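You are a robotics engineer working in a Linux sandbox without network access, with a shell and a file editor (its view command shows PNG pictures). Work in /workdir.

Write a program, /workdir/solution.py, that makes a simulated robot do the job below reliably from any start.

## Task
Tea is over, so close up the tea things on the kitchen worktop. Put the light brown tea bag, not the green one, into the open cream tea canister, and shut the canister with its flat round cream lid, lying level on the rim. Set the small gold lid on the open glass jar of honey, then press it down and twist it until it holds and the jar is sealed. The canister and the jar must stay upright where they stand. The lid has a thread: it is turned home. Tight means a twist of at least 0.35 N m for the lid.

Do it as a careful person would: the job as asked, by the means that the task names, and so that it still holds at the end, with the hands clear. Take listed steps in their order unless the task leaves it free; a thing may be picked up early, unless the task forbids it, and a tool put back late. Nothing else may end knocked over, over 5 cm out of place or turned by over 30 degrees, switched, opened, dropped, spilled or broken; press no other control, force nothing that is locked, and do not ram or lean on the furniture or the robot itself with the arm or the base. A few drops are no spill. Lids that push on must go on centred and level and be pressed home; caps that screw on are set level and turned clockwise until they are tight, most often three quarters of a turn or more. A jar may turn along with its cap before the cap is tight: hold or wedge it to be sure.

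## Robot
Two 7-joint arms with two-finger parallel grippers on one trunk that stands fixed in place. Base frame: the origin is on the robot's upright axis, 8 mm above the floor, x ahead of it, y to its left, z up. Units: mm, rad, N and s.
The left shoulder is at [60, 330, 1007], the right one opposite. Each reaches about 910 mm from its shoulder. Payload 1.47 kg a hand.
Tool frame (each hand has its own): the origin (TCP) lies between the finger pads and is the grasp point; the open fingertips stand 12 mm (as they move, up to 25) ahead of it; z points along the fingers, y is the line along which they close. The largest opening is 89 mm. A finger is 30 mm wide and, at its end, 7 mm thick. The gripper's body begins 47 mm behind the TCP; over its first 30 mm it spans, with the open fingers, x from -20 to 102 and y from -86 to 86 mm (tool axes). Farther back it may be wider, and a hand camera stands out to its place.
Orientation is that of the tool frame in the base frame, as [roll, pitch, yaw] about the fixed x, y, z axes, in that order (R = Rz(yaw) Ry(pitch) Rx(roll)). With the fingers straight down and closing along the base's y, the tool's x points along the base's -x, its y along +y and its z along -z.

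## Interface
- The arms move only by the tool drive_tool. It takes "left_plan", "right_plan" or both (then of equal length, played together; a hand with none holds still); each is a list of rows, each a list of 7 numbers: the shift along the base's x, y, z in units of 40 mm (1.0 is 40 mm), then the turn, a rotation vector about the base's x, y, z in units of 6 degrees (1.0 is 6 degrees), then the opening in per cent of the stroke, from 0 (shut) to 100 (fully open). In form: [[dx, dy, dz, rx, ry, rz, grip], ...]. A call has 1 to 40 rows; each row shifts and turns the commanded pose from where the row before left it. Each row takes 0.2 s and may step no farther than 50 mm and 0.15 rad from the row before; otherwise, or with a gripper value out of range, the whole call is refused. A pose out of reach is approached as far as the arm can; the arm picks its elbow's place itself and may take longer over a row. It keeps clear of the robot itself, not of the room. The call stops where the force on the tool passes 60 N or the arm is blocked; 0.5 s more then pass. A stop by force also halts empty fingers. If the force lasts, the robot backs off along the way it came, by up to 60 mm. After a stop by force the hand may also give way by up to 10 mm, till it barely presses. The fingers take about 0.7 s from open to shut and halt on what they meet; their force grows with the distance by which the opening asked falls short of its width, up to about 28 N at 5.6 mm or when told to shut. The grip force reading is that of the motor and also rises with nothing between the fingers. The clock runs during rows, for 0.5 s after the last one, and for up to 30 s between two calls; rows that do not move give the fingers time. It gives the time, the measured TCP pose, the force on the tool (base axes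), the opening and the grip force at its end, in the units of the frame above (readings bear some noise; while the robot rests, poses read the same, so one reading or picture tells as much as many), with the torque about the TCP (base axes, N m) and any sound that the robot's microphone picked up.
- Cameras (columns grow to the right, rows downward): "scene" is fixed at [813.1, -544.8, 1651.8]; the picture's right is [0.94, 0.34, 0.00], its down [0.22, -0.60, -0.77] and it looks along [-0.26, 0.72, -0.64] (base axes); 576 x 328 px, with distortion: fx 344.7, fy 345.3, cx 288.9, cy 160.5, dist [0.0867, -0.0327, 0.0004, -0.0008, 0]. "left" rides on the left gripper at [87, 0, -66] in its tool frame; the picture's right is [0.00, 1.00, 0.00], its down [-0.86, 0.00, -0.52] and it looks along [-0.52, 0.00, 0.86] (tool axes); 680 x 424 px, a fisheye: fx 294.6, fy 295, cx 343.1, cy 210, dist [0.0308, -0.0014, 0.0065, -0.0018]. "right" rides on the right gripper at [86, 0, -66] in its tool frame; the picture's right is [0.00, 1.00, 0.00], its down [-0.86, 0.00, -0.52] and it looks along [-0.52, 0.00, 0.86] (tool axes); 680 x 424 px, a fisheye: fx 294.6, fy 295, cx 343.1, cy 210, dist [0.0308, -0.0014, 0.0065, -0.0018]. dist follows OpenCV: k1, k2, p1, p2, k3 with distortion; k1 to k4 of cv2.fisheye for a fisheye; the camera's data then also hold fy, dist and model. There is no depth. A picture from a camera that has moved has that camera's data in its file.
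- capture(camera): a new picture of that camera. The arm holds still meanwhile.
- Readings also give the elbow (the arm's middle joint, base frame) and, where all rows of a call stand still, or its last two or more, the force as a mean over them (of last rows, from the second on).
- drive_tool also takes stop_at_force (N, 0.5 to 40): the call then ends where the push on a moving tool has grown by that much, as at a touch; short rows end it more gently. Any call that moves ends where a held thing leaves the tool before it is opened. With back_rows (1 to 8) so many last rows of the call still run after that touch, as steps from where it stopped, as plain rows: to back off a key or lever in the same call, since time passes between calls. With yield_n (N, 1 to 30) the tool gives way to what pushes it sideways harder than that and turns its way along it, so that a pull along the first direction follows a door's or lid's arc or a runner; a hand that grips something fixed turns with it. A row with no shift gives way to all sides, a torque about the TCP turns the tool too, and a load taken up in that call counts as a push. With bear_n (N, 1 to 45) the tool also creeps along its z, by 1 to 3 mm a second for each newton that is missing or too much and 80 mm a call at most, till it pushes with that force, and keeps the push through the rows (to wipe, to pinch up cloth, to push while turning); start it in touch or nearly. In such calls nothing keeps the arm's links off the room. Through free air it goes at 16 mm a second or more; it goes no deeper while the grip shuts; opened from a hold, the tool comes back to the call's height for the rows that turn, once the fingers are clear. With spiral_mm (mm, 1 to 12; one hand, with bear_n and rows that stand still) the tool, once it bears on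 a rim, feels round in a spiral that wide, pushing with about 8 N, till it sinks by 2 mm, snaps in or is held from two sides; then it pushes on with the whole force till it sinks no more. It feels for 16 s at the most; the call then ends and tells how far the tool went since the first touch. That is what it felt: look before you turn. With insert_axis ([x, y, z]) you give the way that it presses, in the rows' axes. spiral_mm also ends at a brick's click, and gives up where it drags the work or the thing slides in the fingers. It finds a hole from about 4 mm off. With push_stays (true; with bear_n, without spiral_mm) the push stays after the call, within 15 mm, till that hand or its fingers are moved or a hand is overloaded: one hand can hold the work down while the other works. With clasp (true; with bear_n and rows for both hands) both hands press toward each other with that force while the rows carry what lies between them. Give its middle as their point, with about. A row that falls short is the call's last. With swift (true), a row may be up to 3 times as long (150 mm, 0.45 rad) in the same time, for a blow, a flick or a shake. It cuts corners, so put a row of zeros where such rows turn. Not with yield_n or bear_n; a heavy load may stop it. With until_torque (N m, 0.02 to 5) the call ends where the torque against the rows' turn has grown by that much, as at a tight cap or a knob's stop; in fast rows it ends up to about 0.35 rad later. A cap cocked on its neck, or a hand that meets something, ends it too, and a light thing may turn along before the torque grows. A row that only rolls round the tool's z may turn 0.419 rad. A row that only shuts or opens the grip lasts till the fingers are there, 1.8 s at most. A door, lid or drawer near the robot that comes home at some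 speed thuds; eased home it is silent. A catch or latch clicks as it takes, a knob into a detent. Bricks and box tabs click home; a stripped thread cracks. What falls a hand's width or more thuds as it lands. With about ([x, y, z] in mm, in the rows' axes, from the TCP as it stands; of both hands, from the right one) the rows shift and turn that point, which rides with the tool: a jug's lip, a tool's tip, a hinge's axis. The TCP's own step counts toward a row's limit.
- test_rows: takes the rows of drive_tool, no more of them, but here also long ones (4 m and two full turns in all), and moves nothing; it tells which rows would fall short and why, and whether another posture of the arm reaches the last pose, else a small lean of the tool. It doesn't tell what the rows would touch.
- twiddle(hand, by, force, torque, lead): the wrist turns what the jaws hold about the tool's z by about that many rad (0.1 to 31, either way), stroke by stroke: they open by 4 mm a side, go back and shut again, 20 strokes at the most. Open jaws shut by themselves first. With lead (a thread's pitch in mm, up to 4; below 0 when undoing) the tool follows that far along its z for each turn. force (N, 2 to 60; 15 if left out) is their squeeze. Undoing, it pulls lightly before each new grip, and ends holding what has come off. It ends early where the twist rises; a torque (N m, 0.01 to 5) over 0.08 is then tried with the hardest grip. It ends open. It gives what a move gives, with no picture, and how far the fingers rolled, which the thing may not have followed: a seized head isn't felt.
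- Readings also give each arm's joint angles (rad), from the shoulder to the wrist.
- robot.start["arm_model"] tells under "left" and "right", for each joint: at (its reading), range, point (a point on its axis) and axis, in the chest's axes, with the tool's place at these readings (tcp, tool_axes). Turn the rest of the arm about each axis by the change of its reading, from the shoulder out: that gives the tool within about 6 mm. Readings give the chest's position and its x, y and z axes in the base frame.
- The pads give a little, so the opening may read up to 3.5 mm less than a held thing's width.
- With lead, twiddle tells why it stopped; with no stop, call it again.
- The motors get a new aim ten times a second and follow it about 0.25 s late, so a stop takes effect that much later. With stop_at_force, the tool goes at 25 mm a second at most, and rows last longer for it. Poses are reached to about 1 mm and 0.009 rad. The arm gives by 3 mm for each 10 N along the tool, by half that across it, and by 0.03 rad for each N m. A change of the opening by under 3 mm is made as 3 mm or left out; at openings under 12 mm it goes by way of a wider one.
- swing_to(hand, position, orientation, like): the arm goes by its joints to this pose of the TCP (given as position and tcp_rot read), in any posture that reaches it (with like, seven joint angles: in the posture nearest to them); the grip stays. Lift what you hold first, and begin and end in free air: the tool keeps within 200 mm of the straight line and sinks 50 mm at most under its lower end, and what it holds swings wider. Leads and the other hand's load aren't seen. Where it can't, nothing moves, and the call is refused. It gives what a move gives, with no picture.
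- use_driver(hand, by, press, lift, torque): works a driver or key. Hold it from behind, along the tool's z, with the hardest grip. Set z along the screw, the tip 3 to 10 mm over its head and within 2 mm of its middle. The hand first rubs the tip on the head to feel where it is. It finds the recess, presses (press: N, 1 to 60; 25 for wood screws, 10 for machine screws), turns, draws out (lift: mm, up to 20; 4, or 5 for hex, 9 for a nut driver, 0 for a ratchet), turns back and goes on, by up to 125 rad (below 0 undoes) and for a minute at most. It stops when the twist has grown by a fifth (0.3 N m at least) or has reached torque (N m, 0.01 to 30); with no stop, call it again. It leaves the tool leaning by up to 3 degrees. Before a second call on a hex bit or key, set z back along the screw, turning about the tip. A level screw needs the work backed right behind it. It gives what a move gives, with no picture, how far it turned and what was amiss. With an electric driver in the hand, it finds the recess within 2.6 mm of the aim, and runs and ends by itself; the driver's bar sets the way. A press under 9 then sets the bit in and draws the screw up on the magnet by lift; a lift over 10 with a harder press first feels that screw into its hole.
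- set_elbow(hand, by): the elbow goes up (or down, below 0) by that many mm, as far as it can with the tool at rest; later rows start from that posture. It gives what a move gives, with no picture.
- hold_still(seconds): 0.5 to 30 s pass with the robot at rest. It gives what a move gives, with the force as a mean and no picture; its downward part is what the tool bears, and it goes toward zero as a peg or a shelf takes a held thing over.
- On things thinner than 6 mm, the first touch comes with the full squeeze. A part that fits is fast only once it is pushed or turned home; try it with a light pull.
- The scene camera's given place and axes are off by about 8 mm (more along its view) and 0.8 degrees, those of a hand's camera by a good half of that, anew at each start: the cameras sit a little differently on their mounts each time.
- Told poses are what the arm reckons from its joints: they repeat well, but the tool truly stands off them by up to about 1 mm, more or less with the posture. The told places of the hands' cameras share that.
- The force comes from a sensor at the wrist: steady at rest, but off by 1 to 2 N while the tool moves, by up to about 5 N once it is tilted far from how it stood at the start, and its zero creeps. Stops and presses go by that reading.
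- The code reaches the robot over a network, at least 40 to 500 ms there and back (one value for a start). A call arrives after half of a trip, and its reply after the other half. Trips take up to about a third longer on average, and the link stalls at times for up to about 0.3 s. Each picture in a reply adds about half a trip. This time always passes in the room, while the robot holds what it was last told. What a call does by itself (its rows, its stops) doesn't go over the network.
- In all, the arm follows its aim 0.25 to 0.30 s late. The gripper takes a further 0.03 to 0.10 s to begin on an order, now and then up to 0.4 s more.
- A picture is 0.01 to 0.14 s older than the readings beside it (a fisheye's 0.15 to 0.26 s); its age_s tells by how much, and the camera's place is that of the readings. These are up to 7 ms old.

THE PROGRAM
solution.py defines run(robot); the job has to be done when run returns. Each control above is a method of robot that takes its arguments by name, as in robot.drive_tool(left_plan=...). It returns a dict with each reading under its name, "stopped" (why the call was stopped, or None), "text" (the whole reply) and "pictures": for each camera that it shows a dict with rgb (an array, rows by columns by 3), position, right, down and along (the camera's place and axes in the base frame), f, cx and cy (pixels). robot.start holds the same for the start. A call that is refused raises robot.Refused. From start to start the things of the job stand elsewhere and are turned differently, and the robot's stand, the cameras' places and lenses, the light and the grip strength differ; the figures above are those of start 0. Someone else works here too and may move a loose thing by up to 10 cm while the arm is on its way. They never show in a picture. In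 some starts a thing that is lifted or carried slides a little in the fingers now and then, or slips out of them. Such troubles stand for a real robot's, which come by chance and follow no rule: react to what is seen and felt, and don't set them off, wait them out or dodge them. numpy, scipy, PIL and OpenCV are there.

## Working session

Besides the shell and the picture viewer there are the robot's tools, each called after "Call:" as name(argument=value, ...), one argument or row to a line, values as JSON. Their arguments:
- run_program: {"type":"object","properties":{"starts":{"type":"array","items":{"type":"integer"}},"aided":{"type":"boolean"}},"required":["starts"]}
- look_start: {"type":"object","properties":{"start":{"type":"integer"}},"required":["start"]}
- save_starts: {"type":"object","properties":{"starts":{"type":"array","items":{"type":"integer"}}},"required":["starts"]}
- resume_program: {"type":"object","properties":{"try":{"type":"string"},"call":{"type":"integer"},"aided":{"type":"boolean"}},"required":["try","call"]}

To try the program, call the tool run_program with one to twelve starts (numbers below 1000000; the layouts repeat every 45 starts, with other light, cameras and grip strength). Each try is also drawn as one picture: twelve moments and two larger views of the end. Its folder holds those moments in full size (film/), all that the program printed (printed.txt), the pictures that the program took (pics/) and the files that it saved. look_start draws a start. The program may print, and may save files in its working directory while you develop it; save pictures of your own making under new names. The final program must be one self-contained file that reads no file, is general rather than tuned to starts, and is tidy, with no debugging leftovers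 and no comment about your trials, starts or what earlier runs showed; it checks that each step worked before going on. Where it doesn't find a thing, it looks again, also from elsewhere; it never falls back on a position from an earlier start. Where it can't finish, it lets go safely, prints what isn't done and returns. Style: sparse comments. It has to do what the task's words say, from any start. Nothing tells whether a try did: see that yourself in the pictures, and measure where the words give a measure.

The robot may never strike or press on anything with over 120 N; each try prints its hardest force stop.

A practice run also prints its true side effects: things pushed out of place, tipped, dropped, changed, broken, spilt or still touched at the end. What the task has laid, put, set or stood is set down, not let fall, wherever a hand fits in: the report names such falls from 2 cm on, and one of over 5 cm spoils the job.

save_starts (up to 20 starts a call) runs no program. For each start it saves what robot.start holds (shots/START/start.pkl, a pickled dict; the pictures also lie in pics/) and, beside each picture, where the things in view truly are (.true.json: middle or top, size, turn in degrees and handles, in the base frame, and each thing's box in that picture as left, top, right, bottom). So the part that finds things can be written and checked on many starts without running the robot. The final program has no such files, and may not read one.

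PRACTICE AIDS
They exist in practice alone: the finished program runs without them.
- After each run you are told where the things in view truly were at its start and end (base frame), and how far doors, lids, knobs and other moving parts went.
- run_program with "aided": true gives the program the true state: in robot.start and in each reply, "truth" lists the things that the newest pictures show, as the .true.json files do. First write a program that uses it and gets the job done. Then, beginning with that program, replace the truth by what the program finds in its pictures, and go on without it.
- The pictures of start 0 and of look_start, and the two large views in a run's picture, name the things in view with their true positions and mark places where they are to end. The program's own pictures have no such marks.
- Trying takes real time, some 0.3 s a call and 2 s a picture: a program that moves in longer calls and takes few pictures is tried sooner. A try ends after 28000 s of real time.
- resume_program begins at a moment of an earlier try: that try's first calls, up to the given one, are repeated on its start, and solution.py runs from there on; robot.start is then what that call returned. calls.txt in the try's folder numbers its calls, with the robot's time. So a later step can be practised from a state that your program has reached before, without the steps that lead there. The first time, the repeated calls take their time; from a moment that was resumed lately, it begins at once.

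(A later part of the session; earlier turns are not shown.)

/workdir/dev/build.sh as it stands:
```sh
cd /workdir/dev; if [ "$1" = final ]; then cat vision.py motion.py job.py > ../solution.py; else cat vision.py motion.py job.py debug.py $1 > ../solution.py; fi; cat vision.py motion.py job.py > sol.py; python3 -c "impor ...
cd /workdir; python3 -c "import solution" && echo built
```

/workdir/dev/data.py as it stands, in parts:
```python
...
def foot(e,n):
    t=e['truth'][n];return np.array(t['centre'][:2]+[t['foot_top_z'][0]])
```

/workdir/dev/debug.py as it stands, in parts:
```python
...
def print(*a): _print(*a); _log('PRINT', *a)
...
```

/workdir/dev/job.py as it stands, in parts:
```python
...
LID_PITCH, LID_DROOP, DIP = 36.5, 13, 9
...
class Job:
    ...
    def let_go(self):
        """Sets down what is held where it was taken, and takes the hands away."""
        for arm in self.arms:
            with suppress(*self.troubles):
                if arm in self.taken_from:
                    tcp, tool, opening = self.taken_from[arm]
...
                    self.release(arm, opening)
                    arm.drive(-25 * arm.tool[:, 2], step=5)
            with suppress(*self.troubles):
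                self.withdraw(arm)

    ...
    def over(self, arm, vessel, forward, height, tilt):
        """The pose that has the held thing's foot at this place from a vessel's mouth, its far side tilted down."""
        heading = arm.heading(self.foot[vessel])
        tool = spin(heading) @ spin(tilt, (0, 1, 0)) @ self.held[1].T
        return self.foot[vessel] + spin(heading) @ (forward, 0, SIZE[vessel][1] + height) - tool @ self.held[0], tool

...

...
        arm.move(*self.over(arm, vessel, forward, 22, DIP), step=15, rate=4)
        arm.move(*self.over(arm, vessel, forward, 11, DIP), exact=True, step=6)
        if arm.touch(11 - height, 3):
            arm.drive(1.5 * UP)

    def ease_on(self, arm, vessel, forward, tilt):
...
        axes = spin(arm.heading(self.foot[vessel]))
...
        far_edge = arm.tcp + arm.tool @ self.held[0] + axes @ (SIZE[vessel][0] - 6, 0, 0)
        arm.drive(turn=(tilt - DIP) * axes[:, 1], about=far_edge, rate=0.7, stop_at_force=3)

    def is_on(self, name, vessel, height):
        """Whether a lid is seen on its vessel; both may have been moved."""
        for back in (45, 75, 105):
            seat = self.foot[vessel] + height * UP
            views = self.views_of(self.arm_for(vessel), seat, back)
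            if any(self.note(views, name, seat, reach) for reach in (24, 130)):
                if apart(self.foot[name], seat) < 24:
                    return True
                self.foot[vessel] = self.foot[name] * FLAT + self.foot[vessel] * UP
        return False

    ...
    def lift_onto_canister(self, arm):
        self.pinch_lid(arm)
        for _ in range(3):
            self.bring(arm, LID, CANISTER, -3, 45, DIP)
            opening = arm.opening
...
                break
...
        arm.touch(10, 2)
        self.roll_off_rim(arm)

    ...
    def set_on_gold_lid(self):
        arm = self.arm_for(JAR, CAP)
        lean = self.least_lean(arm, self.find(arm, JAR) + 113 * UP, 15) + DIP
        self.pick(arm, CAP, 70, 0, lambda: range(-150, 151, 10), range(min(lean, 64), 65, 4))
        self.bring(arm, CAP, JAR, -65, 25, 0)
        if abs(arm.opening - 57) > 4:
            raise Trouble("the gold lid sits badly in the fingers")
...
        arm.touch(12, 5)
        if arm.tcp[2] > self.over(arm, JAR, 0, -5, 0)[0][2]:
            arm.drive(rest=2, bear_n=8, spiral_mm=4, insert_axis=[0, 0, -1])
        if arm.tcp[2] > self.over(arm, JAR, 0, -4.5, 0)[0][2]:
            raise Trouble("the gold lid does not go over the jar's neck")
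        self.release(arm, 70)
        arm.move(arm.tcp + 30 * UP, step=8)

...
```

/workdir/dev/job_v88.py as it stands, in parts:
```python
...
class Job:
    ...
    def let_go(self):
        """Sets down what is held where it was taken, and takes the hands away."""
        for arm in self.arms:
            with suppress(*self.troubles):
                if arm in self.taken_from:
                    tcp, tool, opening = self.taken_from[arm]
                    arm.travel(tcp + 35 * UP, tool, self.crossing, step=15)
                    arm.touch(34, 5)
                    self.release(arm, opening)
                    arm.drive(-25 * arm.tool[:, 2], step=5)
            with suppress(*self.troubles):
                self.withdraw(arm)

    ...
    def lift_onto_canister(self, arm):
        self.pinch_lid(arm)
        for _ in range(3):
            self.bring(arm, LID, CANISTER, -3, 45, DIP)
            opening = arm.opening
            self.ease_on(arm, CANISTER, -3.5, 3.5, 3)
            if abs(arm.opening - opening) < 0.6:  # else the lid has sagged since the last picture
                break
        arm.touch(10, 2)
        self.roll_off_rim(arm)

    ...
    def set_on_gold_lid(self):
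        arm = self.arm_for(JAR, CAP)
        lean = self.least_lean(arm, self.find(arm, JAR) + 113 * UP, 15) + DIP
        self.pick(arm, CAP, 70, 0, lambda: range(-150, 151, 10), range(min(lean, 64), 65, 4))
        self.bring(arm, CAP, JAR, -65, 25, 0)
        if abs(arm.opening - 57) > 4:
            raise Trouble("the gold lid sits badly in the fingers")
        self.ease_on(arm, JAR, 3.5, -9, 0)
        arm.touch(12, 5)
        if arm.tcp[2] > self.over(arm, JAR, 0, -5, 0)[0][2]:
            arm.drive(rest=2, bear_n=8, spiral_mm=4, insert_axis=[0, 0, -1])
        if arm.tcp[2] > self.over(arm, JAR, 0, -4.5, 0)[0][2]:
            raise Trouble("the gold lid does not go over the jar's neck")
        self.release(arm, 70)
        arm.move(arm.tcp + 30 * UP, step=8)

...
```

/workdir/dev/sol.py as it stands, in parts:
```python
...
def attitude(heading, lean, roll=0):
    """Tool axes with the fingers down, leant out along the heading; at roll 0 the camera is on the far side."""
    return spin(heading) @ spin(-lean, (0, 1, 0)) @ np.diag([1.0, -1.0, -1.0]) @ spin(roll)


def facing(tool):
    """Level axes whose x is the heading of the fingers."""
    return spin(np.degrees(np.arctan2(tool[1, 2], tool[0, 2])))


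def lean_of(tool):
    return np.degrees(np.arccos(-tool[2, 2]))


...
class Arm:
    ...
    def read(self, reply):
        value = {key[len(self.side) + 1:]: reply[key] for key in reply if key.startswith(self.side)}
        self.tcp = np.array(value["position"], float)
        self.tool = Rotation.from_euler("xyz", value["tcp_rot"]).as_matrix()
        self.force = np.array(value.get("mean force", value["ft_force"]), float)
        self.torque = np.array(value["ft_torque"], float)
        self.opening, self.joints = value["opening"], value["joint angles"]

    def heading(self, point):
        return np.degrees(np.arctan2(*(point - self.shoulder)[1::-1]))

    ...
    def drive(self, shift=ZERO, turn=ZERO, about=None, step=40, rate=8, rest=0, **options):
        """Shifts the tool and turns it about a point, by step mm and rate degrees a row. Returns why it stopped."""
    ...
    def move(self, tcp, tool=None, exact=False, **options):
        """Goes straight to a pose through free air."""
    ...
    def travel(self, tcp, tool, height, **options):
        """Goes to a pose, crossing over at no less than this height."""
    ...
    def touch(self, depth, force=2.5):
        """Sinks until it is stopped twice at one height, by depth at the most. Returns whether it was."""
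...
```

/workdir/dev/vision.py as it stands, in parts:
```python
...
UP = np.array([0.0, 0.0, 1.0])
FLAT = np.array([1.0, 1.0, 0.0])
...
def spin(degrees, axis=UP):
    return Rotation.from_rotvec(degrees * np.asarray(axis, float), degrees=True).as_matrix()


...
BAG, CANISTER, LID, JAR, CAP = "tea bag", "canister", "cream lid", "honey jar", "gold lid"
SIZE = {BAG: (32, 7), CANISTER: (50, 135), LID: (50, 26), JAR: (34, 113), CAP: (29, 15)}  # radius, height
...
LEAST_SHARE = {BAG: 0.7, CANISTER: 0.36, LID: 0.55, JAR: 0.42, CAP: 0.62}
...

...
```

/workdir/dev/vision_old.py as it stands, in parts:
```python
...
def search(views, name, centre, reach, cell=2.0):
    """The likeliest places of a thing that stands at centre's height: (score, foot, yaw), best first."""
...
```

```bash
cd /workdir/dev; python3 - <<'E'
s=open('vision.py').read()
s=s.replace("SURE_BAG = 0.48  # wood grain and floor tiles also form squares, but of lower quality","SURE_BAG = 0.46  # wood grain and floor tiles also form squares, but of lower quality")
open('vision.py','w').write(s)
s=open('job.py').read()
old=s[s.index('    def ease_on('):s.index('    def is_on(')]
new='''    def dip(self, arm, vessel, forward, height):
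        """Lowers a tilted lid a little off centre, so that its far edge passes the rim."""
        arm.move(*self.over(arm, vessel, forward, 22, DIP), step=15, rate=4)
        arm.move(*self.over(arm, vessel, forward, 11, DIP), exact=True, step=6)
        if arm.touch(11 - height, 3):
            arm.drive(1.5 * UP)

    def ease_on(self, arm, vessel, forward, tilt):
        """Draws the dipped edge against the rim, which centres the lid, and rights it."""
        axes = spin(arm.heading(self.foot[vessel]))
        arm.drive(axes @ (forward, 0, 0), step=1)
        far_edge = arm.tcp + arm.tool @ self.held[0] + axes @ (SIZE[vessel][0] - 6, 0, 0)
        arm.drive(turn=(tilt - DIP) * axes[:, 1], about=far_edge, rate=0.7, stop_at_force=3)

'''
s=s.replace(old,new)
s=s.replace('''            self.ease_on(arm, CANISTER, -3.5, 3.5, 3)
            if abs(arm.opening - opening) < 0.6:  # else the lid has sagged since the last picture
                break
''','''            self.dip(arm, CANISTER, -3.5, 3.5)
            if abs(arm.opening - opening) < 0.65:  # else the lid has sagged since the last picture
                break
        self.ease_on(arm, CANISTER, 6, 3)
''')
s=s.replace('''        self.ease_on(arm, JAR, 3.5, -9, 0)
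''','''        self.dip(arm, JAR, 3.5, -9)
        self.ease_on(arm, JAR, -6, 0)
''')
s=s.replace('''                    arm.travel(tcp + 35 * UP, tool, self.crossing, step=15)
                    arm.touch(34, 5)
''','''                    arm.travel(tcp * FLAT + self.crossing * UP, tool, self.crossing, step=15)
                    arm.drive(min(0, tcp[2] + 30 - arm.tcp[2]) * UP, step=5, stop_at_force=6)
                    arm.touch(arm.tcp[2] - tcp[2] - 1, 5)
''')
open('job.py','w').write(s)
E
cat > x11.py <<'E'

def _run(robot):
    job = Job(robot); arm = job.arms[0]; arm.grip = 0
    def show(tag):
        r = robot.capture(camera='left')
        t = {x['name']: x for x in r['truth']}
        print(tag, 'p', arm.tcp, 'F', np.round(arm.force, 2).tolist(), 'op', arm.opening, [(t[n]['centre'], t[n]['tilt']) for n in ('tea canister', 'tea canister lid') if n in t])
    arm.drive(rest=3); show('0')
    p, tool = arm.tcp, arm.tool
    for dx, dz in (0, 0), (2, 0), (2, -2), (0, -3):
        arm.move(p + (dx, 0, 10), tool); arm.touch(10 - dz, 3); arm.drive(rest=3); show('down')
        arm.move(p + 15 * UP, tool); arm.drive(rest=3); show('up')
E
sh build.sh x11.py; python3 off.py | cut -c1-70; diff job_v88.py job.py | head -70
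```

```text
built
('027', '029')
  0.69 [702.58 198.68 912.39] 0 brown 0.15 [0.47 0.2 ] [(array([0.11, 
('036', '039')
  0.61 [733.67 255.25 912.36] -1 brown 0.16 [0.08 0.09] [(array([0.14,
('055', '057')
  0.61 [732.4  259.25 913.37] -0 brown 0.16 [0.05 0.08] [(array([0.2 ,
('073', '076')
  0.61 [732.36 260.14 912.04] -0 brown 0.16 [0.06 0.06] [(array([0.2 ,
('094', '096')
  0.59 [730.9  257.34 912.62] -1 brown 0.17 [0.07 0.17] [(array([0.16,
('098', '101')
  0.65 [730.72 259.21 913.05] -1 brown 0.16 [0.06 0.07] [(array([0.2 ,
76,77c76,78
<                     arm.travel(tcp + 35 * UP, tool, self.crossing, step=15)
<                     arm.touch(34, 5)
---
>                     arm.travel(tcp * FLAT + self.crossing * UP, tool, self.crossing, step=15)
>                     arm.drive(min(0, tcp[2] + 30 - arm.tcp[2]) * UP, step=5, stop_at_force=6)
>                     arm.touch(arm.tcp[2] - tcp[2] - 1, 5)
288,289c289,290
<     def ease_on(self, arm, vessel, forward, height, tilt):
<         """Dips a tilted lid's far edge past the rim, draws it against the rim, which centres it, and rights it."""
---
>     def dip(self, arm, vessel, forward, height):
>         """Lowers a tilted lid a little off centre, so that its far edge passes the rim."""
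293a295,297
> 
>     def ease_on(self, arm, vessel, forward, tilt):
>         """Draws the dipped edge against the rim, which centres the lid, and rights it."""
295c299
<         arm.drive(axes @ (-1.7 * forward, 0, 0), step=1)
---
>         arm.drive(axes @ (forward, 0, 0), step=1)
374,375c378,379
<             self.ease_on(arm, CANISTER, -3.5, 3.5, 3)
<             if abs(arm.opening - opening) < 0.6:  # else the lid has sagged since the last picture
---
>             self.dip(arm, CANISTER, -3.5, 3.5)
>             if abs(arm.opening - opening) < 0.65:  # else the lid has sagged since the last picture
376a381
>         self.ease_on(arm, CANISTER, 6, 3)
455c460,461
<         self.ease_on(arm, JAR, 3.5, -9, 0)
---
>         self.dip(arm, JAR, 3.5, -9)
>         self.ease_on(arm, JAR, -6, 0)
```

Call:
resume_program(
  try="088_start3377",
  call=76,
  aided=true,
)

```text
start 3377: the program ran to its end; ended at 153 s after 34 calls; force stops 0; side effects: tea canister lid is still touched; picture: runs/095_start3377/film.png
truly, at the start (base frame, mm): breakfast tea bag middle [670.0, 241.0, 921.0], turned 3.0 degrees; tea canister middle [799.0, 268.0, 985.0], turned 3.0 degrees; tea canister lid middle [692.0, 393.0, 931.0], turned 3.0 degrees; clover honey jar middle [697.0, 22.0, 974.0], turned -70.0 degrees
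truly, at the end (base frame, mm): breakfast tea bag middle [798.0, 267.0, 925.0], turned -5.0 degrees; tea canister middle [799.0, 268.0, 985.0], turned 3.0 degrees; tea canister lid middle [324.0, 311.0, 1201.0], turned -116.0 degrees; clover honey jar middle [697.0, 22.0, 974.0], turned -70.0 degrees
truly, parts that move: kettle lid turns from 0 (shut) to 82 (open) degrees: -0 at the start, -0 to -0 on the way, -0 at the end; cutlery unit right drawer slides from 0 (shut) to 417 (open) mm: 0 at the start, 0 to 0 on the way, 0 at the end
0 p [ 743.   275.1 1093.7] F [2.13, -0.46, 1.95] op 21.4 [([799.0, 268.0, 985.0], 0), ([798.0, 268.0, 1068.0], 9)]
down p [ 742.7  274.6 1093. ] F [2.35, -0.5, 2.02] op 21.4 [([799.0, 268.0, 985.0], 0), ([798.0, 268.0, 1067.0], 9)]
up p [ 743.   275.3 1108.6] F [2.24, -0.5, 1.76] op 21.4 [([799.0, 268.0, 985.0], 0), ([798.0, 269.0, 1083.0], 9)]
down p [ 744.8  274.8 1093.2] F [2.21, -0.7, 2.01] op 22.1 [([799.0, 268.0, 985.0], 0), ([800.0, 268.0, 1067.0], 10)]
up p [ 743.5  275.5 1108.9] F [2.23, -0.41, 1.96] op 22.1 [([799.0, 268.0, 985.0], 0), ([798.0, 269.0, 1083.0], 10)]
down p [ 744.5  275.2 1091.4] F [2.3, -0.63, 2.78] op 22.1 [([799.0, 268.0, 985.0], 0), ([800.0, 269.0, 1065.0], 10)]
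up p [ 743.6  274.7 1108.2] F [2.08, -0.63, 1.67] op 22.1 [([799.0, 268.0, 985.0], 0), ([798.0, 268.0, 1082.0], 11)]
down p [ 742.7  275.1 1090.9] F [1.97, -0.7, 4.18] op 21.4 [([799.0, 268.0, 985.0], 0), ([798.0, 269.0, 1065.0], 10)]
up p [ 743.1  276.  1108.5] F [2.27, -0.58, 1.77] op 21.4 [([799.0, 268.0, 985.0], 0), ([798.0, 269.0, 1082.0], 11)]
```

```bash
cd /workdir/dev; sh build.sh final; cp ../solution.py final_v96.py; awk 'length>120' ../solution.py; python3 -m pyflakes ../solution.py 2>&1 | head; python3 -c "print([s%45 for s in (1503,2208,3422,4006,5117,6230,7345,8458,9561,10674,11787,12890)])"
```

```text
built
python3.13: No module named pyflakes
[18, 3, 2, 1, 32, 20, 10, 43, 21, 9, 42, 20]
```

Call:
run_program(
  starts=[1503,2208,3422,4006,5117,6230,7345,8458,9561,10674,11787,12890],
)

```text
start 1503: the program ran to its end; ended at 701 s after 351 calls; force stops 0; side effects: s clover honey jar was pushed out of place; picture: runs/096_start1503/film.png
truly, at the start (base frame, mm): breakfast tea bag middle [665.0, 73.0, 910.0], turned -5.0 degrees; tea canister middle [796.0, 82.0, 974.0], turned -5.0 degrees; tea canister lid middle [707.0, 220.0, 920.0], turned -5.0 degrees; clover honey jar middle [688.0, -251.0, 963.0], turned 122.0 degrees
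truly, at the end (base frame, mm): tea canister middle [816.0, 72.0, 974.0], turned -6.0 degrees; tea canister lid middle [816.0, 72.0, 1047.0], turned -10.0 degrees; clover honey jar middle [680.0, -348.0, 963.0], turned 144.0 degrees; lid middle [680.0, -348.0, 1016.0], turned 95.0 degrees; large glass board middle [692.0, -331.0, 904.0], turned -5.0 degrees; small glass board middle [732.0, 157.0, 904.0], turned -5.0 degrees
truly, parts that move: kettle lid turns from 0 (shut) to 82 (open) degrees: -0 at the start, -0 to -0 on the way, -0 at the end; cutlery unit right drawer slides from 0 (shut) to 417 (open) mm: 0 at the start, 0 to 0 on the way, 0 at the end; cutlery unit left drawer slides from 0 (shut) to 417 (open) mm: 0 at the start, 0 to 0 on the way, 0 at the end
Trouble: the gold lid does not go over the jar's neck
Done. The gold lid took a twist of 0.77 N m.

start 2208: the program ran to its end; ended at 539 s after 284 calls; force stops 0; side effects: none; picture: runs/096_start2208/film.png
truly, at the start (base frame, mm): breakfast tea bag middle [701.0, 197.0, 917.0], turned -1.0 degrees; tea canister middle [831.0, 215.0, 981.0], turned -1.0 degrees; tea canister lid middle [733.0, 347.0, 927.0], turned -1.0 degrees; clover honey jar middle [649.0, -53.0, 970.0], turned 82.0 degrees
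truly, at the end (base frame, mm): tea canister middle [838.0, 216.0, 981.0], turned -2.0 degrees; tea canister lid middle [838.0, 216.0, 1054.0], turned -11.0 degrees; clover honey jar middle [647.0, -53.0, 970.0], turned 82.0 degrees; lid middle [647.0, -53.0, 1023.0], turned 104.0 degrees; small glass board middle [762.0, 286.0, 911.0], turned -1.0 degrees; large glass board middle [754.0, -204.0, 911.0], turned -1.0 degrees
truly, parts that move: kettle lid turns from 0 (shut) to 82 (open) degrees: -0 at the start, -0 to -0 on the way, -0 at the end; cutlery unit right drawer slides from 0 (shut) to 417 (open) mm: 0 at the start, 0 to 0 on the way, 0 at the end; cutlery unit left drawer slides from 0 (shut) to 417 (open) mm: 0 at the start, 0 to 0 on the way, 0 at the end
Done. The gold lid took a twist of 0.64 N m.

start 3422: the program ran to its end; ended at 708 s after 418 calls; force stops 0; side effects: none; picture: runs/096_start3422/film.png
truly, at the start (base frame, mm): breakfast tea bag middle [670.0, 242.0, 921.0], turned 3.0 degrees; tea canister middle [799.0, 268.0, 985.0], turned 3.0 degrees; tea canister lid middle [692.0, 393.0, 931.0], turned 3.0 degrees; clover honey jar middle [697.0, 23.0, 974.0], turned -70.0 degrees
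truly, at the end (base frame, mm): tea canister middle [805.0, 266.0, 985.0], turned 3.0 degrees; tea canister lid middle [805.0, 266.0, 1058.0], turned -8.0 degrees; clover honey jar middle [679.0, 18.0, 974.0], turned -66.0 degrees; small glass board middle [725.0, 334.0, 915.0], turned 3.0 degrees; lid middle [679.0, 18.0, 1027.0], turned 117.0 degrees; large glass board middle [750.0, -153.0, 915.0], turned 3.0 degrees
truly, parts that move: kettle lid turns from 0 (shut) to 82 (open) degrees: -0 at the start, -0 to -0 on the way, -0 at the end; cutlery unit right drawer slides from 0 (shut) to 417 (open) mm: 0 at the start, 0 to 0 on the way, 0 at the end; cutlery unit left drawer slides from 0 (shut) to 417 (open) mm: 0 at the start, 0 to 0 on the way, 0 at the end
Trouble: the gold lid does not go over the jar's neck
Done. The gold lid took a twist of 0.69 N m.

start 4006: the program ran to its end; ended at 495 s after 290 calls; force stops 0; side effects: none; picture: runs/096_start4006/film.png
truly, at the start (base frame, mm): breakfast tea bag middle [615.0, -384.0, 914.0], turned -50.0 degrees; tea canister middle [715.0, -470.0, 978.0], turned -50.0 degrees; tea canister lid middle [750.0, -310.0, 924.0], turned -50.0 degrees; clover honey jar middle [504.0, -610.0, 967.0], turned 160.0 degrees
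truly, at the end (base frame, mm): breakfast tea bag middle [716.0, -469.0, 918.0], turned -102.0 degrees; tea canister middle [721.0, -472.0, 978.0], turned -50.0 degrees; tea canister lid middle [722.0, -472.0, 1051.0], turned -63.0 degrees; clover honey jar middle [506.0, -607.0, 967.0], turned 145.0 degrees; lid middle [506.0, -607.0, 1020.0], turned 43.0 degrees; small glass board middle [723.0, -372.0, 908.0], turned -50.0 degrees; brown mug middle [776.0, -649.0, 1180.0], turned -120.0 degrees
truly, parts that move: front right ring knob turns from 0 (shut) to 165 (open) degrees: 0 at the start, 0 to 0 on the way, 0 at the end; back right ring knob turns from 0 (shut) to 165 (open) degrees: 0 at the start, 0 to 0 on the way, 0 at the end; top oven dial turns from 0 (shut) to 200 (open) degrees: 0 at the start, 0 to 0 on the way, 0 at the end; kettle lid turns from 0 (shut) to 82 (open) degrees: -0 at the start, -0 to -0 on the way, -0 at the end; cutlery unit right drawer slides from 0 (shut) to 417 (open) mm: 0 at the start, 0 to 0 on the way, 0 at the end; kettle switch turns from 0 (shut) to 14 (open) degrees: -0 at the start, -0 to -0 on the way, -0 at the end; cutlery unit left drawer slides from 0 (shut) to 417 (open) mm: 0 at the start, 0 to 0 on the way, 0 at the end
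Done. The gold lid took a twist of 0.52 N m.

start 5117: the program ran to its end; ended at 516 s after 317 calls; force stops 0; side effects: none; picture: runs/096_start5117/film.png
truly, at the start (base frame, mm): breakfast tea bag middle [683.0, 225.0, 924.0], turned 3.0 degrees; tea canister middle [812.0, 251.0, 988.0], turned 3.0 degrees; tea canister lid middle [706.0, 376.0, 934.0], turned 3.0 degrees; clover honey jar middle [678.0, -95.0, 977.0], turned -146.0 degrees
truly, at the end (base frame, mm): tea canister middle [818.0, 251.0, 988.0], turned 3.0 degrees; tea canister lid middle [818.0, 251.0, 1061.0], turned -15.0 degrees; clover honey jar middle [676.0, -96.0, 977.0], turned -150.0 degrees; lid middle [676.0, -96.0, 1030.0], turned 110.0 degrees; small glass board middle [740.0, 317.0, 918.0], turned 3.0 degrees; large glass board middle [763.0, -172.0, 918.0], turned 3.0 degrees
truly, parts that move: kettle lid turns from 0 (shut) to 82 (open) degrees: -0 at the start, -0 to -0 on the way, -0 at the end; cutlery unit right drawer slides from 0 (shut) to 417 (open) mm: 0 at the start, 0 to 0 on the way, 0 at the end; cutlery unit left drawer slides from 0 (shut) to 417 (open) mm: 0 at the start, 0 to 0 on the way, 0 at the end
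Trouble: the jaws missed the cream lid
Done. The gold lid took a twist of 0.73 N m.

start 6230: the program ran to its end; ended at 449 s after 274 calls; force stops 0; side effects: none; picture: runs/096_start6230/film.png
truly, at the start (base frame, mm): breakfast tea bag middle [633.0, 57.0, 926.0], turned -6.0 degrees; tea canister middle [765.0, 64.0, 990.0], turned -6.0 degrees; tea canister lid middle [678.0, 203.0, 935.0], turned -6.0 degrees; clover honey jar middle [584.0, -185.0, 979.0], turned -139.0 degrees
truly, at the end (base frame, mm): tea canister middle [768.0, 61.0, 990.0], turned -5.0 degrees; tea canister lid middle [769.0, 60.0, 1062.0], turned -14.0 degrees; clover honey jar middle [579.0, -185.0, 979.0], turned -141.0 degrees; lid middle [579.0, -185.0, 1031.0], turned 99.0 degrees; large glass board middle [653.0, -347.0, 920.0], turned -6.0 degrees; small glass board middle [702.0, 140.0, 920.0], turned -6.0 degrees
truly, parts that move: kettle lid turns from 0 (shut) to 82 (open) degrees: -0 at the start, -0 to -0 on the way, -0 at the end; kettle switch turns from 0 (shut) to 14 (open) degrees: -0 at the start, -0 to -0 on the way, -0 at the end; cutlery unit right drawer slides from 0 (shut) to 417 (open) mm: 0 at the start, 0 to 0 on the way, 0 at the end
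Done. The gold lid took a twist of 0.57 N m.

start 7345: the program ran to its end; ended at 528 s after 269 calls; force stops 0; side effects: none; picture: runs/096_start7345/film.png
truly, at the start (base frame, mm): breakfast tea bag middle [672.0, 112.0, 924.0], turned -5.0 degrees; tea canister middle [804.0, 120.0, 988.0], turned -5.0 degrees; tea canister lid middle [716.0, 259.0, 933.0], turned -5.0 degrees; clover honey jar middle [723.0, -118.0, 977.0], turned -72.0 degrees
truly, at the end (base frame, mm): tea canister middle [809.0, 119.0, 988.0], turned -6.0 degrees; tea canister lid middle [809.0, 119.0, 1060.0], turned -15.0 degrees; clover honey jar middle [720.0, -117.0, 977.0], turned -70.0 degrees; lid middle [720.0, -117.0, 1029.0], turned 104.0 degrees; large glass board middle [696.0, -292.0, 918.0], turned -5.0 degrees; small glass board middle [741.0, 196.0, 918.0], turned -5.0 degrees
truly, parts that move: kettle lid turns from 0 (shut) to 82 (open) degrees: -0 at the start, -0 to -0 on the way, -0 at the end; cutlery unit right drawer slides from 0 (shut) to 417 (open) mm: 0 at the start, 0 to 0 on the way, 0 at the end; cutlery unit left drawer slides from 0 (shut) to 417 (open) mm: 0 at the start, 0 to 0 on the way, 0 at the end
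Done. The gold lid took a twist of 0.63 N m.

start 8458: the program ran to its end; ended at 510 s after 320 calls; force stops 0; side effects: none; picture: runs/096_start8458/film.png
truly, at the start (base frame, mm): breakfast tea bag middle [687.0, 133.0, 925.0], turned -1.0 degrees; tea canister middle [817.0, 151.0, 989.0], turned -1.0 degrees; tea canister lid middle [719.0, 283.0, 934.0], turned -1.0 degrees; clover honey jar middle [658.0, -157.0, 978.0], turned -92.0 degrees
truly, at the end (base frame, mm): tea canister middle [824.0, 151.0, 989.0], turned -1.0 degrees; tea canister lid middle [824.0, 151.0, 1061.0], turned -11.0 degrees; clover honey jar middle [658.0, -155.0, 978.0], turned -91.0 degrees; lid middle [658.0, -155.0, 1030.0], turned 105.0 degrees; large glass board middle [742.0, -268.0, 919.0], turned -1.0 degrees; small glass board middle [748.0, 222.0, 919.0], turned -1.0 degrees
truly, parts that move: kettle lid turns from 0 (shut) to 82 (open) degrees: -0 at the start, -0 to -0 on the way, -0 at the end; cutlery unit right drawer slides from 0 (shut) to 417 (open) mm: 0 at the start, 0 to 0 on the way, 0 at the end
Done. The gold lid took a twist of 0.65 N m.

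start 9561: the program ran to its end; ended at 636 s after 329 calls; force stops 0; side effects: none; picture: runs/096_start9561/film.png
truly, at the start (base frame, mm): breakfast tea bag middle [569.0, 130.0, 922.0], turned 124.0 degrees; tea canister middle [741.0, 160.0, 986.0], turned 6.0 degrees; tea canister lid middle [627.0, 278.0, 932.0], turned 6.0 degrees; clover honey jar middle [795.0, -92.0, 975.0], turned -79.0 degrees
truly, at the end (base frame, mm): tea canister middle [745.0, 160.0, 986.0], turned 7.0 degrees; tea canister lid middle [745.0, 160.0, 1059.0], turned -2.0 degrees; clover honey jar middle [789.0, -93.0, 975.0], turned -80.0 degrees; small glass board middle [664.0, 222.0, 916.0], turned 6.0 degrees; large glass board middle [719.0, -265.0, 916.0], turned 6.0 degrees; lid middle [789.0, -93.0, 1028.0], turned 114.0 degrees; kettle lid middle [905.0, 396.0, 1128.0], turned to -0.0 degrees (shut 0.0, open 82.0)
truly, parts that move: kettle lid turns from 0 (shut) to 82 (open) degrees: -0 at the start, -0 to -0 on the way, -0 at the end; kettle switch turns from 0 (shut) to 14 (open) degrees: -0 at the start, -0 to -0 on the way, -0 at the end; cutlery unit right drawer slides from 0 (shut) to 417 (open) mm: 0 at the start, 0 to 0 on the way, 0 at the end
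Done. The gold lid took a twist of 0.66 N m.

start 10674: the program ran to its end; ended at 577 s after 319 calls; force stops 0; side effects: none; picture: runs/096_start10674/film.png
truly, at the start (base frame, mm): breakfast tea bag middle [664.0, 177.0, 912.0], turned 2.0 degrees; tea canister middle [793.0, 202.0, 976.0], turned 2.0 degrees; tea canister lid middle [688.0, 328.0, 921.0], turned 2.0 degrees; clover honey jar middle [732.0, -47.0, 965.0], turned -59.0 degrees
truly, at the end (base frame, mm): tea canister middle [802.0, 200.0, 976.0], turned 3.0 degrees; tea canister lid middle [802.0, 200.0, 1048.0], turned -7.0 degrees; clover honey jar middle [728.0, -47.0, 965.0], turned -60.0 degrees; small glass board middle [721.0, 269.0, 906.0], turned 2.0 degrees; large glass board middle [739.0, -220.0, 906.0], turned 2.0 degrees; lid middle [728.0, -47.0, 1017.0], turned 105.0 degrees
truly, parts that move: kettle lid turns from 0 (shut) to 82 (open) degrees: -0 at the start, -0 to -0 on the way, -0 at the end; cutlery unit right drawer slides from 0 (shut) to 417 (open) mm: 0 at the start, 0 to 0 on the way, 0 at the end
Done. The gold lid took a twist of 0.62 N m.

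start 11787: the program ran to its end; ended at 576 s after 284 calls; force stops 0; side effects: none; picture: runs/096_start11787/film.png
truly, at the start (base frame, mm): breakfast tea bag middle [676.0, 303.0, 923.0], turned 7.0 degrees; tea canister middle [802.0, 338.0, 987.0], turned 7.0 degrees; tea canister lid middle [687.0, 455.0, 933.0], turned 7.0 degrees; clover honey jar middle [686.0, 50.0, 976.0], turned -137.0 degrees
truly, at the end (base frame, mm): tea canister middle [808.0, 338.0, 987.0], turned 6.0 degrees; tea canister lid middle [808.0, 338.0, 1060.0], turned -4.0 degrees; clover honey jar middle [685.0, 50.0, 976.0], turned -139.0 degrees; small glass board middle [724.0, 399.0, 917.0], turned 7.0 degrees; lid middle [685.0, 50.0, 1029.0], turned 106.0 degrees
truly, parts that move: kettle lid turns from 0 (shut) to 82 (open) degrees: -0 at the start, -0 to -0 on the way, -0 at the end; cutlery unit right drawer slides from 0 (shut) to 417 (open) mm: 0 at the start, 0 to 0 on the way, 0 at the end; cutlery unit left drawer slides from 0 (shut) to 417 (open) mm: 0 at the start, 0 to 0 on the way, 0 at the end
Done. The gold lid took a twist of 0.74 N m.

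start 12890: the program ran to its end; ended at 508 s after 282 calls; force stops 0; side effects: none; picture: runs/096_start12890/film.png
truly, at the start (base frame, mm): breakfast tea bag middle [633.0, 57.0, 926.0], turned -6.0 degrees; tea canister middle [765.0, 64.0, 990.0], turned -6.0 degrees; tea canister lid middle [678.0, 203.0, 935.0], turned -6.0 degrees; clover honey jar middle [584.0, -185.0, 979.0], turned -139.0 degrees
truly, at the end (base frame, mm): tea canister middle [772.0, 60.0, 990.0], turned -6.0 degrees; tea canister lid middle [772.0, 60.0, 1062.0], turned -14.0 degrees; clover honey jar middle [582.0, -186.0, 979.0], turned -141.0 degrees; lid middle [582.0, -186.0, 1031.0], turned 98.0 degrees; large glass board middle [653.0, -347.0, 920.0], turned -6.0 degrees; small glass board middle [703.0, 140.0, 920.0], turned -6.0 degrees
truly, parts that move: kettle lid turns from 0 (shut) to 82 (open) degrees: -0 at the start, -0 to -0 on the way, -0 at the end; cutlery unit right drawer slides from 0 (shut) to 417 (open) mm: 0 at the start, 0 to 0 on the way, 0 at the end
Done. The gold lid took a twist of 0.59 N m.
```

```bash
cd /workdir/dev; cat > mm.py <<'E'
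import sys,glob
from PIL import Image, ImageDraw
run=sys.argv[1]; fs=[f for f in sorted(glob.glob(f'/workdir/runs/{run}/pics/*.png')) if '/000_' not in f]
calls=[l.split() for l in open(f'/workdir/runs/{run}/calls.txt') if 'capture' in l]
if len(sys.argv)==2: print(' '.join(f"{c[0]}{f.split('_')[-1][0]}" for c,f in zip(calls,fs))); sys.exit()
S=[(c,f) for c,f in zip(calls,fs) if c[0] in sys.argv[2:]]
W,H=476,297; m=Image.new('RGB',(W*3,H*((len(S)+2)//3)))
for i,(c,f) in enumerate(S):
    im=Image.open(f).convert('RGB').resize((W,H)); ImageDraw.Draw(im).text((5,5),c[0]+' '+f.split('/')[-1][:5],fill='red'); m.paste(im,(i%3*W,i//3*H))
m.save('/workdir/dev/o.png')
E
python3 mm.py 096_start1503; python3 mm.py 096_start3422
```

```text
3l 5l 7l 10r 12r 14r 17l 19l 21l 23l 26l 29l 38l 46l 48l 50l 52l 55l 58l 65l 67l 85l 87l 124l 126l 128l 130l 132l 152l 154l 182r 184r 186r 188r 191r 194r 203r 207r 231r 233r 235r 237r 245r 249r 332r 334r
3l 5l 7l 10r 12r 14r 17l 19l 21l 23l 26l 29l 38l 46l 48l 50l 52l 55l 58l 65l 67l 85l 87l 115r 117r 119r 121r 124r 128r 137r 141r 163l 165l 167l 169l 171l 173l 177r 179r 181r 183r 186r 190r 199r 218l 220l 228l 232l 399l 401l
```

```bash
cd /workdir/dev; python3 mm.py 096_start1503 67 87 126 184 203 207 231 233 235; awk '$1>=203 && $1<=238 {printf "%s %s %s; ", $1,$2,substr($4,1,2)}' ../runs/096_start1503/calls.txt; cp o.png o1.png; python3 mm.py 096_start3422 137 141 165; python3 -c "
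from PIL import Image
a,b=Image.open('o1.png'),Image.open('o.png');m=Image.new('RGB',(a.width,a.height+b.height));m.paste(a,(0,0));m.paste(b,(0,a.height));m.save('o.png')"; echo; awk '$1>=141 && $1<=163 {printf "%s %s %s; ", $1,$2,substr($4,1,2)}' ../runs/096_start3422/calls.txt
```

```text
203 392.9 ca; 204 395.0 dr; 205 396.3 dr; 206 398.3 dr; 207 398.6 ca; 208 401.0 dr; 209 402.6 dr; 210 403.9 dr; 211 406.0 dr; 212 408.0 dr; 213 409.1 dr; 214 411.4 dr; 215 414.9 dr; 216 418.4 dr; 217 421.0 dr; 218 438.5 dr; 219 440.8 dr; 220 442.1 dr; 221 444.6 dr; 222 449.4 dr; 223 450.9 dr; 224 452.5 dr; 225 454.3 dr; 226 456.2 dr; 227 457.7 dr; 228 459.8 dr; 229 462.3 sw; 230 463.8 dr; 231 464.1 ca; 232 466.6 dr; 233 467.0 ca; 234 469.3 dr; 235 469.7 ca; 236 471.4 dr; 237 471.8 ca; 238 477.3 dr; 
141 225.7 ca; 142 227.7 dr; 143 229.1 dr; 144 232.2 dr; 145 234.0 dr; 146 234.8 dr; 147 236.9 dr; 148 240.1 dr; 149 243.5 dr; 150 246.1 dr; 151 263.3 dr; 152 265.3 dr; 153 266.4 dr; 154 270.0 dr; 155 276.8 dr; 156 285.4 dr; 157 286.9 dr; 158 288.7 dr; 159 290.6 dr; 160 293.0 dr; 161 295.4 sw; 162 297.4 dr; 163 297.5 ca; 
```

View /workdir/dev/o.png

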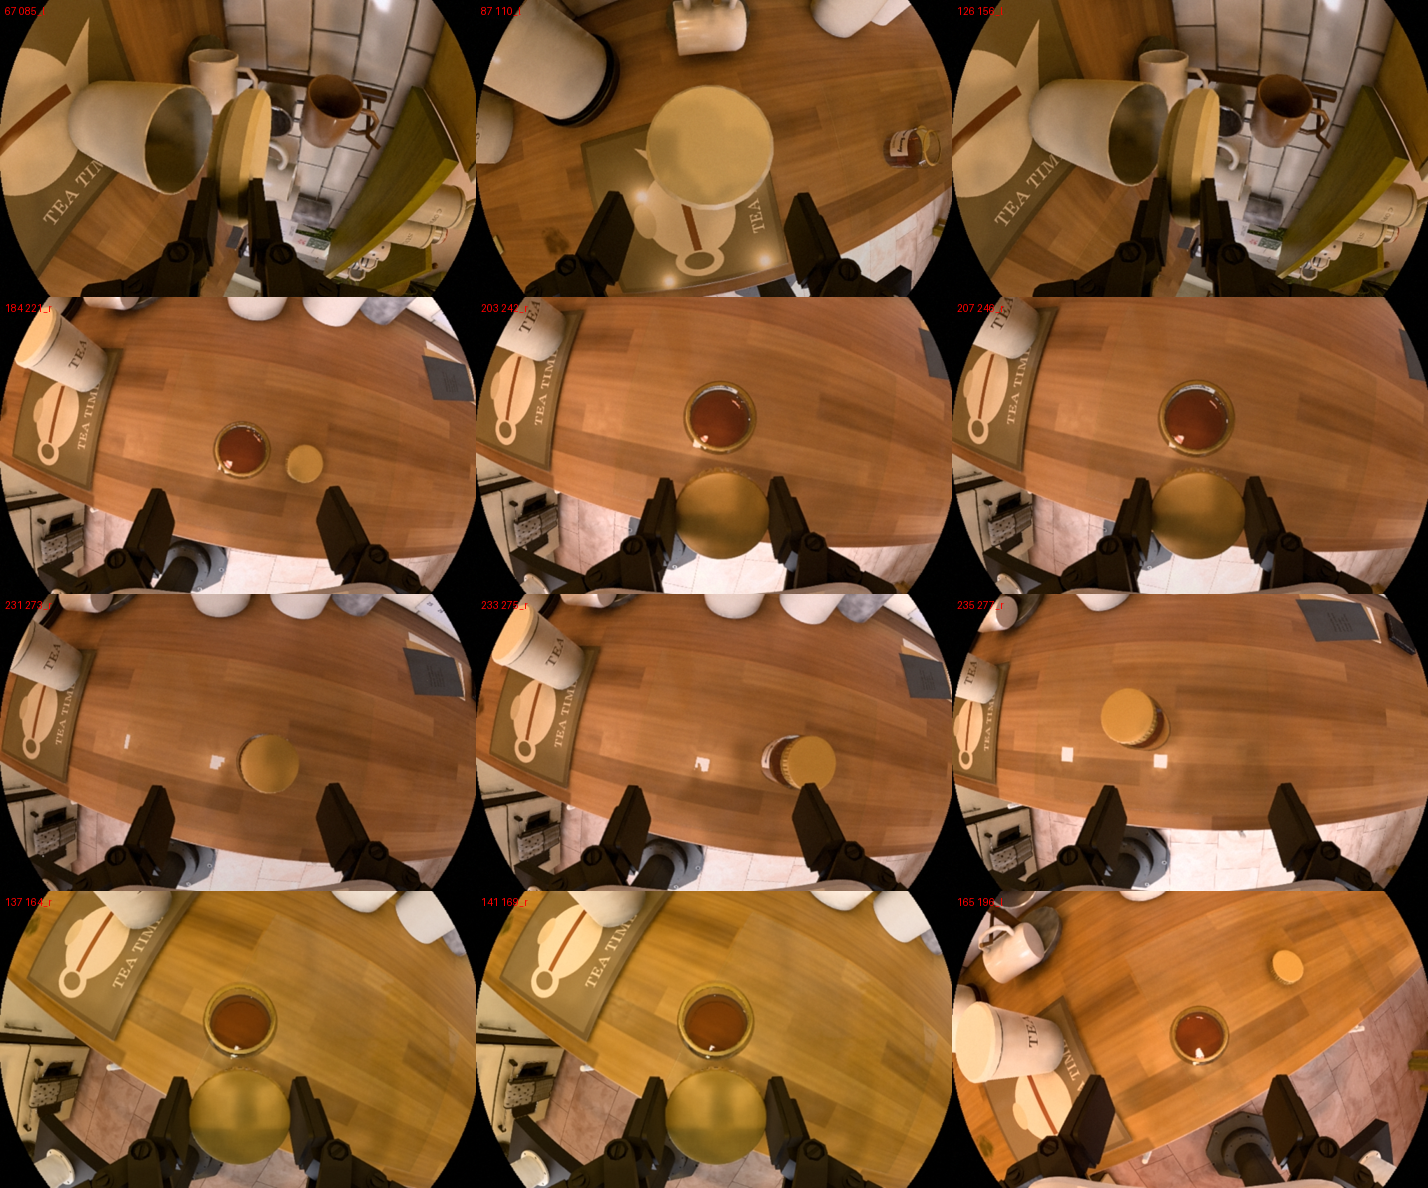

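```bash
cd /workdir/dev; cat > x11.py <<'E'

def run(robot):
    job = Job(robot); arm = job.arms[1]; arm.grip = 0
    def show(tag):
        r = robot.capture(camera='right')
        t = {x['name']: x for x in r['truth']}
        c, j = (np.array(t[n]['centre']) if n in t else np.full(3, np.nan) for n in ('lid', 'clover honey jar'))
        print(tag, 'z', arm.tcp[2], 'F', arm.force, 'op', arm.opening, 'jar', j, 'rel', (c - j) @ facing(arm.tool), 'tilt', t.get('lid', {}).get('tilt'), 'inhand', (c - arm.tcp) @ arm.tool)
    print(lean_of(arm.tool))
    arm.drive(rest=3); show('0')
    print(arm.drive(rest=2, bear_n=8, spiral_mm=4, insert_axis=[0, 0, -1])); show('spiral')
    for i in range(3):
        print(arm.drive(5 * UP, step=1, rest=2)); show('up')
    arm.move(arm.tcp + (-200, 0, 200), attitude(0, -20))
E
sh build.sh x11.py
```

```text
built
```

Call:
resume_program(
  try="096_start1503",
  call=217,
  aided=true,
)

```text
start 1503: the program crashed; ended at 456 s after 14 calls; force stops 0; side effects: s clover honey jar tipped; s clover honey jar was pushed out of place; s clover honey jar/cap is still touched; picture: runs/097_start1503/film.png
truly, at the start (base frame, mm): breakfast tea bag middle [665.0, 73.0, 910.0], turned -5.0 degrees; tea canister middle [796.0, 82.0, 974.0], turned -5.0 degrees; tea canister lid middle [707.0, 220.0, 920.0], turned -5.0 degrees; clover honey jar middle [688.0, -251.0, 963.0], turned 122.0 degrees
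truly, at the end (base frame, mm): breakfast tea bag middle [820.0, 73.0, 914.0], turned -19.0 degrees; tea canister middle [816.0, 72.0, 974.0], turned -6.0 degrees; tea canister lid middle [816.0, 72.0, 1047.0], turned -10.0 degrees; clover honey jar middle [453.0, -254.0, 1172.0], turned 113.0 degrees; lid middle [490.0, -253.0, 1213.0], turned -32.0 degrees; large glass board middle [692.0, -331.0, 904.0], turned -5.0 degrees; small glass board middle [732.0, 157.0, 904.0], turned -5.0 degrees
truly, parts that move: kettle lid turns from 0 (shut) to 82 (open) degrees: -0 at the start, -0 to -0 on the way, -0 at the end; cutlery unit right drawer slides from 0 (shut) to 417 (open) mm: 0 at the start, 0 to 0 on the way, 0 at the end; cutlery unit left drawer slides from 0 (shut) to 417 (open) mm: 0 at the start, 0 to 0 on the way, 0 at the end
28.07495082615658
0 z 1037.7 F [ 0.1 -0.6  0. ] op 56.8 jar [ 687. -251.  964.] rel [ 0.  0. 55.] tilt 0 inhand [-10.6   0.1  15.5]

spiral z 1037.3 F [ 0.2 -0.5  7.6] op 56.8 jar [ 687. -253.  963.] rel [ 0.  0. 56.] tilt 0 inhand [-11.2   0.1  14.8]

up z 1037.4 F [0.3 0.1 3. ] op 56.8 jar [ 686. -253.  963.] rel [ 0.  0. 56.] tilt 0 inhand [-11.2   0.1  14.9]

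up z 1037.7 F [ 0.4 -0.4 -3. ] op 56.8 jar [ 685. -253.  964.] rel [ 1.  -0.1 55. ] tilt 1 inhand [-11.1   0.9  15.3]

up z 1043.7 F [ 0.1 -0.8 -4.3] op 56.8 jar [ 686. -254.  970.] rel [ 0.1  1.  55. ] tilt 1 inhand [-11.1   0.1  15.3]
Traceback (most recent call last):
  File "solution.py", line 1211, in run
    arm.move(arm.tcp + (-200, 0, 200), attitude(0, -20))
    ~~~~~~~~^^^^^^^^^^^^^^^^^^^^^^^^^^^^^^^^^^^^^^^^^^^^
  File "solution.py", line 413, in move
    raise Trouble(f"the {self.side} arm does not reach")
<run_path>.Trouble: the right arm does not reach
```

Call:
resume_program(
  try="096_start3422",
  call=150,
  aided=true,
)

```text
start 3422: the program crashed; ended at 278 s after 14 calls; force stops 0; side effects: s clover honey jar/cap is still touched; picture: runs/098_start3422/film.png
truly, at the start (base frame, mm): breakfast tea bag middle [670.0, 242.0, 921.0], turned 3.0 degrees; tea canister middle [799.0, 268.0, 985.0], turned 3.0 degrees; tea canister lid middle [692.0, 393.0, 931.0], turned 3.0 degrees; clover honey jar middle [697.0, 23.0, 974.0], turned -70.0 degrees
truly, at the end (base frame, mm): breakfast tea bag middle [806.0, 266.0, 925.0], turned -10.0 degrees; tea canister middle [805.0, 266.0, 985.0], turned 3.0 degrees; tea canister lid middle [805.0, 266.0, 1058.0], turned -8.0 degrees; clover honey jar middle [684.0, 19.0, 974.0], turned -69.0 degrees; lid middle [585.0, 18.0, 1135.0], turned 11.0 degrees; large glass board middle [750.0, -155.0, 915.0], turned 3.0 degrees; small glass board middle [725.0, 334.0, 915.0], turned 3.0 degrees; brown mug middle [978.0, 209.0, 1187.0], turned -67.0 degrees; desert magnet middle [557.0, -4.0, 713.0], turned -87.0 degrees
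truly, parts that move: kettle lid turns from 0 (shut) to 82 (open) degrees: -0 at the start, -0 to -0 on the way, -0 at the end; cutlery unit right drawer slides from 0 (shut) to 417 (open) mm: 0 at the start, 0 to 0 on the way, 0 at the end; cutlery unit left drawer slides from 0 (shut) to 417 (open) mm: 0 at the start, 0 to 0 on the way, 0 at the end
34.03380062683684
0 z 1048.8 F [-1.  -0.3  0.7] op 57.1 jar [695.  22. 974.] rel [ 0.5  0.9 56. ] tilt 0 inhand [-11.6  -1.2  14.8]

spiral z 1048.8 F [-0.9 -0.2  8. ] op 57.1 jar [696.  21. 974.] rel [-0.4  1.4 56. ] tilt 1 inhand [-11.2  -0.9  15.1]

up z 1048.6 F [-0.3  0.1  3.6] op 57.1 jar [695.  21. 974.] rel [-0.9  0.5 56. ] tilt 1 inhand [-11.7  -0.6  14.5]

up z 1048.7 F [-1.   0.1 -1.1] op 57.1 jar [695.  20. 974.] rel [ 0.  0. 59.] tilt 1 inhand [-9.6 -0.5 12.5]

up z 1054.7 F [-1.  -0.3  0. ] op 57.1 jar [695.  20. 974.] rel [-0.4  1.4 62. ] tilt 1 inhand [-11.4  -0.9  14.9]
Traceback (most recent call last):
  File "solution.py", line 1211, in run
    arm.move(arm.tcp + (-200, 0, 200), attitude(0, -20))
    ~~~~~~~~^^^^^^^^^^^^^^^^^^^^^^^^^^^^^^^^^^^^^^^^^^^^
  File "solution.py", line 413, in move
    raise Trouble(f"the {self.side} arm does not reach")
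<run_path>.Trouble: the right arm does not reach
```

```bash
cd /workdir/dev; cat > relstat.py <<'E'
import glob,re
import numpy as np
R=[]
for f in sorted(glob.glob('/workdir/runs/0[5678]*/log.txt')):
    h=j=None;sp=0
    for s in open(f).read().split('\n'):
        if s.startswith('HELD gold'): h=s;sp=0
        if s.startswith('STILL honey'): j=s
        if s.startswith('CALL release [array') and h:
            z=float(re.findall(r'-?[\d.]+',s)[2]); v=re.findall(r'\[([^]]*)\]',h)
            R.append((z,f.split('/')[3],v[0].split(),v[1].split(),re.search(r'share (\S+)',h).group(1),v[2].split()[2],re.findall(r'\[([^]]*)\]',j)[-1].split()[2]))
        if "over the jar's neck" in s: print('MISFIT',f.split('/')[3],h,j)
R.sort(); print(len(R),np.percentile([r[0] for r in R],(0,5,25,50,75,95,100)))
for r in R[:3]+R[-9:]: print(*r)
e=np.array([[float(r[5]),float(r[6])] for r in R]); print(np.nanmean(e,0),np.nanstd(e,0),np.nanmin(e,0),np.nanmax(e,0))
E
python3 relstat.py | tr -d "'" 
```

```text
MISFIT 086_start427 HELD gold lid [-8.   0.   7.6] from [-10.6   0.1  11.6] share 0.73 tilt -0.1 None err [nan nan nan] STILL honey jar True [0.66, 0.71, 0.61] err [nan nan nan]
78 [-11.     -9.835  -8.875  -8.05   -7.525  -6.755  -6.2  ]
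-11.0 086_start430 [-14.4, -0., 19.7] [-12.9, -0., 22.4] 0.97 nan nan
-10.7 053_start284 [-17.7, -0.1, 23.3] [-15.4, -0., 22.5] 0.81 -3.5 -2.4
-10.7 073_start420 [-17.8, -0.1, 23.] [-15.1, 0., 22.1] 0.89 nan nan
-7.0 072_start401 [-13.9, -0.2, 22.4] [-13.9, 0., 22.] 0.95 nan nan
-6.9 054_start306 [-14.7, -0.1, 21.4] [-14.7, 0., 21.3] 0.97 -0. -0.7
-6.9 073_start416 [-12., 0.1, 22.4] [-11.8, -0., 22.6] 1.00 nan nan
-6.8 053_start292 [-15.9, -0.3, 22.4] [-15.2, 0., 23.] 0.88 0.4 -0.9
-6.8 054_start308 [-13.4, -0.1, 22.7] [-13., -0., 22.1] 0.95 0.2 -1.9
-6.5 054_start305 [-14.7, -0., 21.7] [-13.9, -0., 21.3] 0.98 0.4 -1.2
-6.3 054_start317 [-15., -0.1, 20.7] [-15.6, -0., 21.1] 0.92 0.3 -1.6
-6.3 089_start2118 [-12.7, -0.1, 21.7] [-12.6, -0., 22.5] 1.00 0.2 -0.7
-6.2 073_start412 [-13.9, -0.1, 20.9] [-14.6, -0., 22.] 0.93 nan nan
[-0.08709677 -0.37741935] [0.8552464  0.98887674] [-3.5 -2.4] [1.  1.4]
```

Call:
save_starts(
  starts=[1503,3422],
)

```text
shots/1503: start.pkl, pics/000_scene.true.json, pics/000_right.true.json, pics/000_left.true.json
shots/3422: start.pkl, pics/000_scene.true.json, pics/000_right.true.json, pics/000_left.true.json
```

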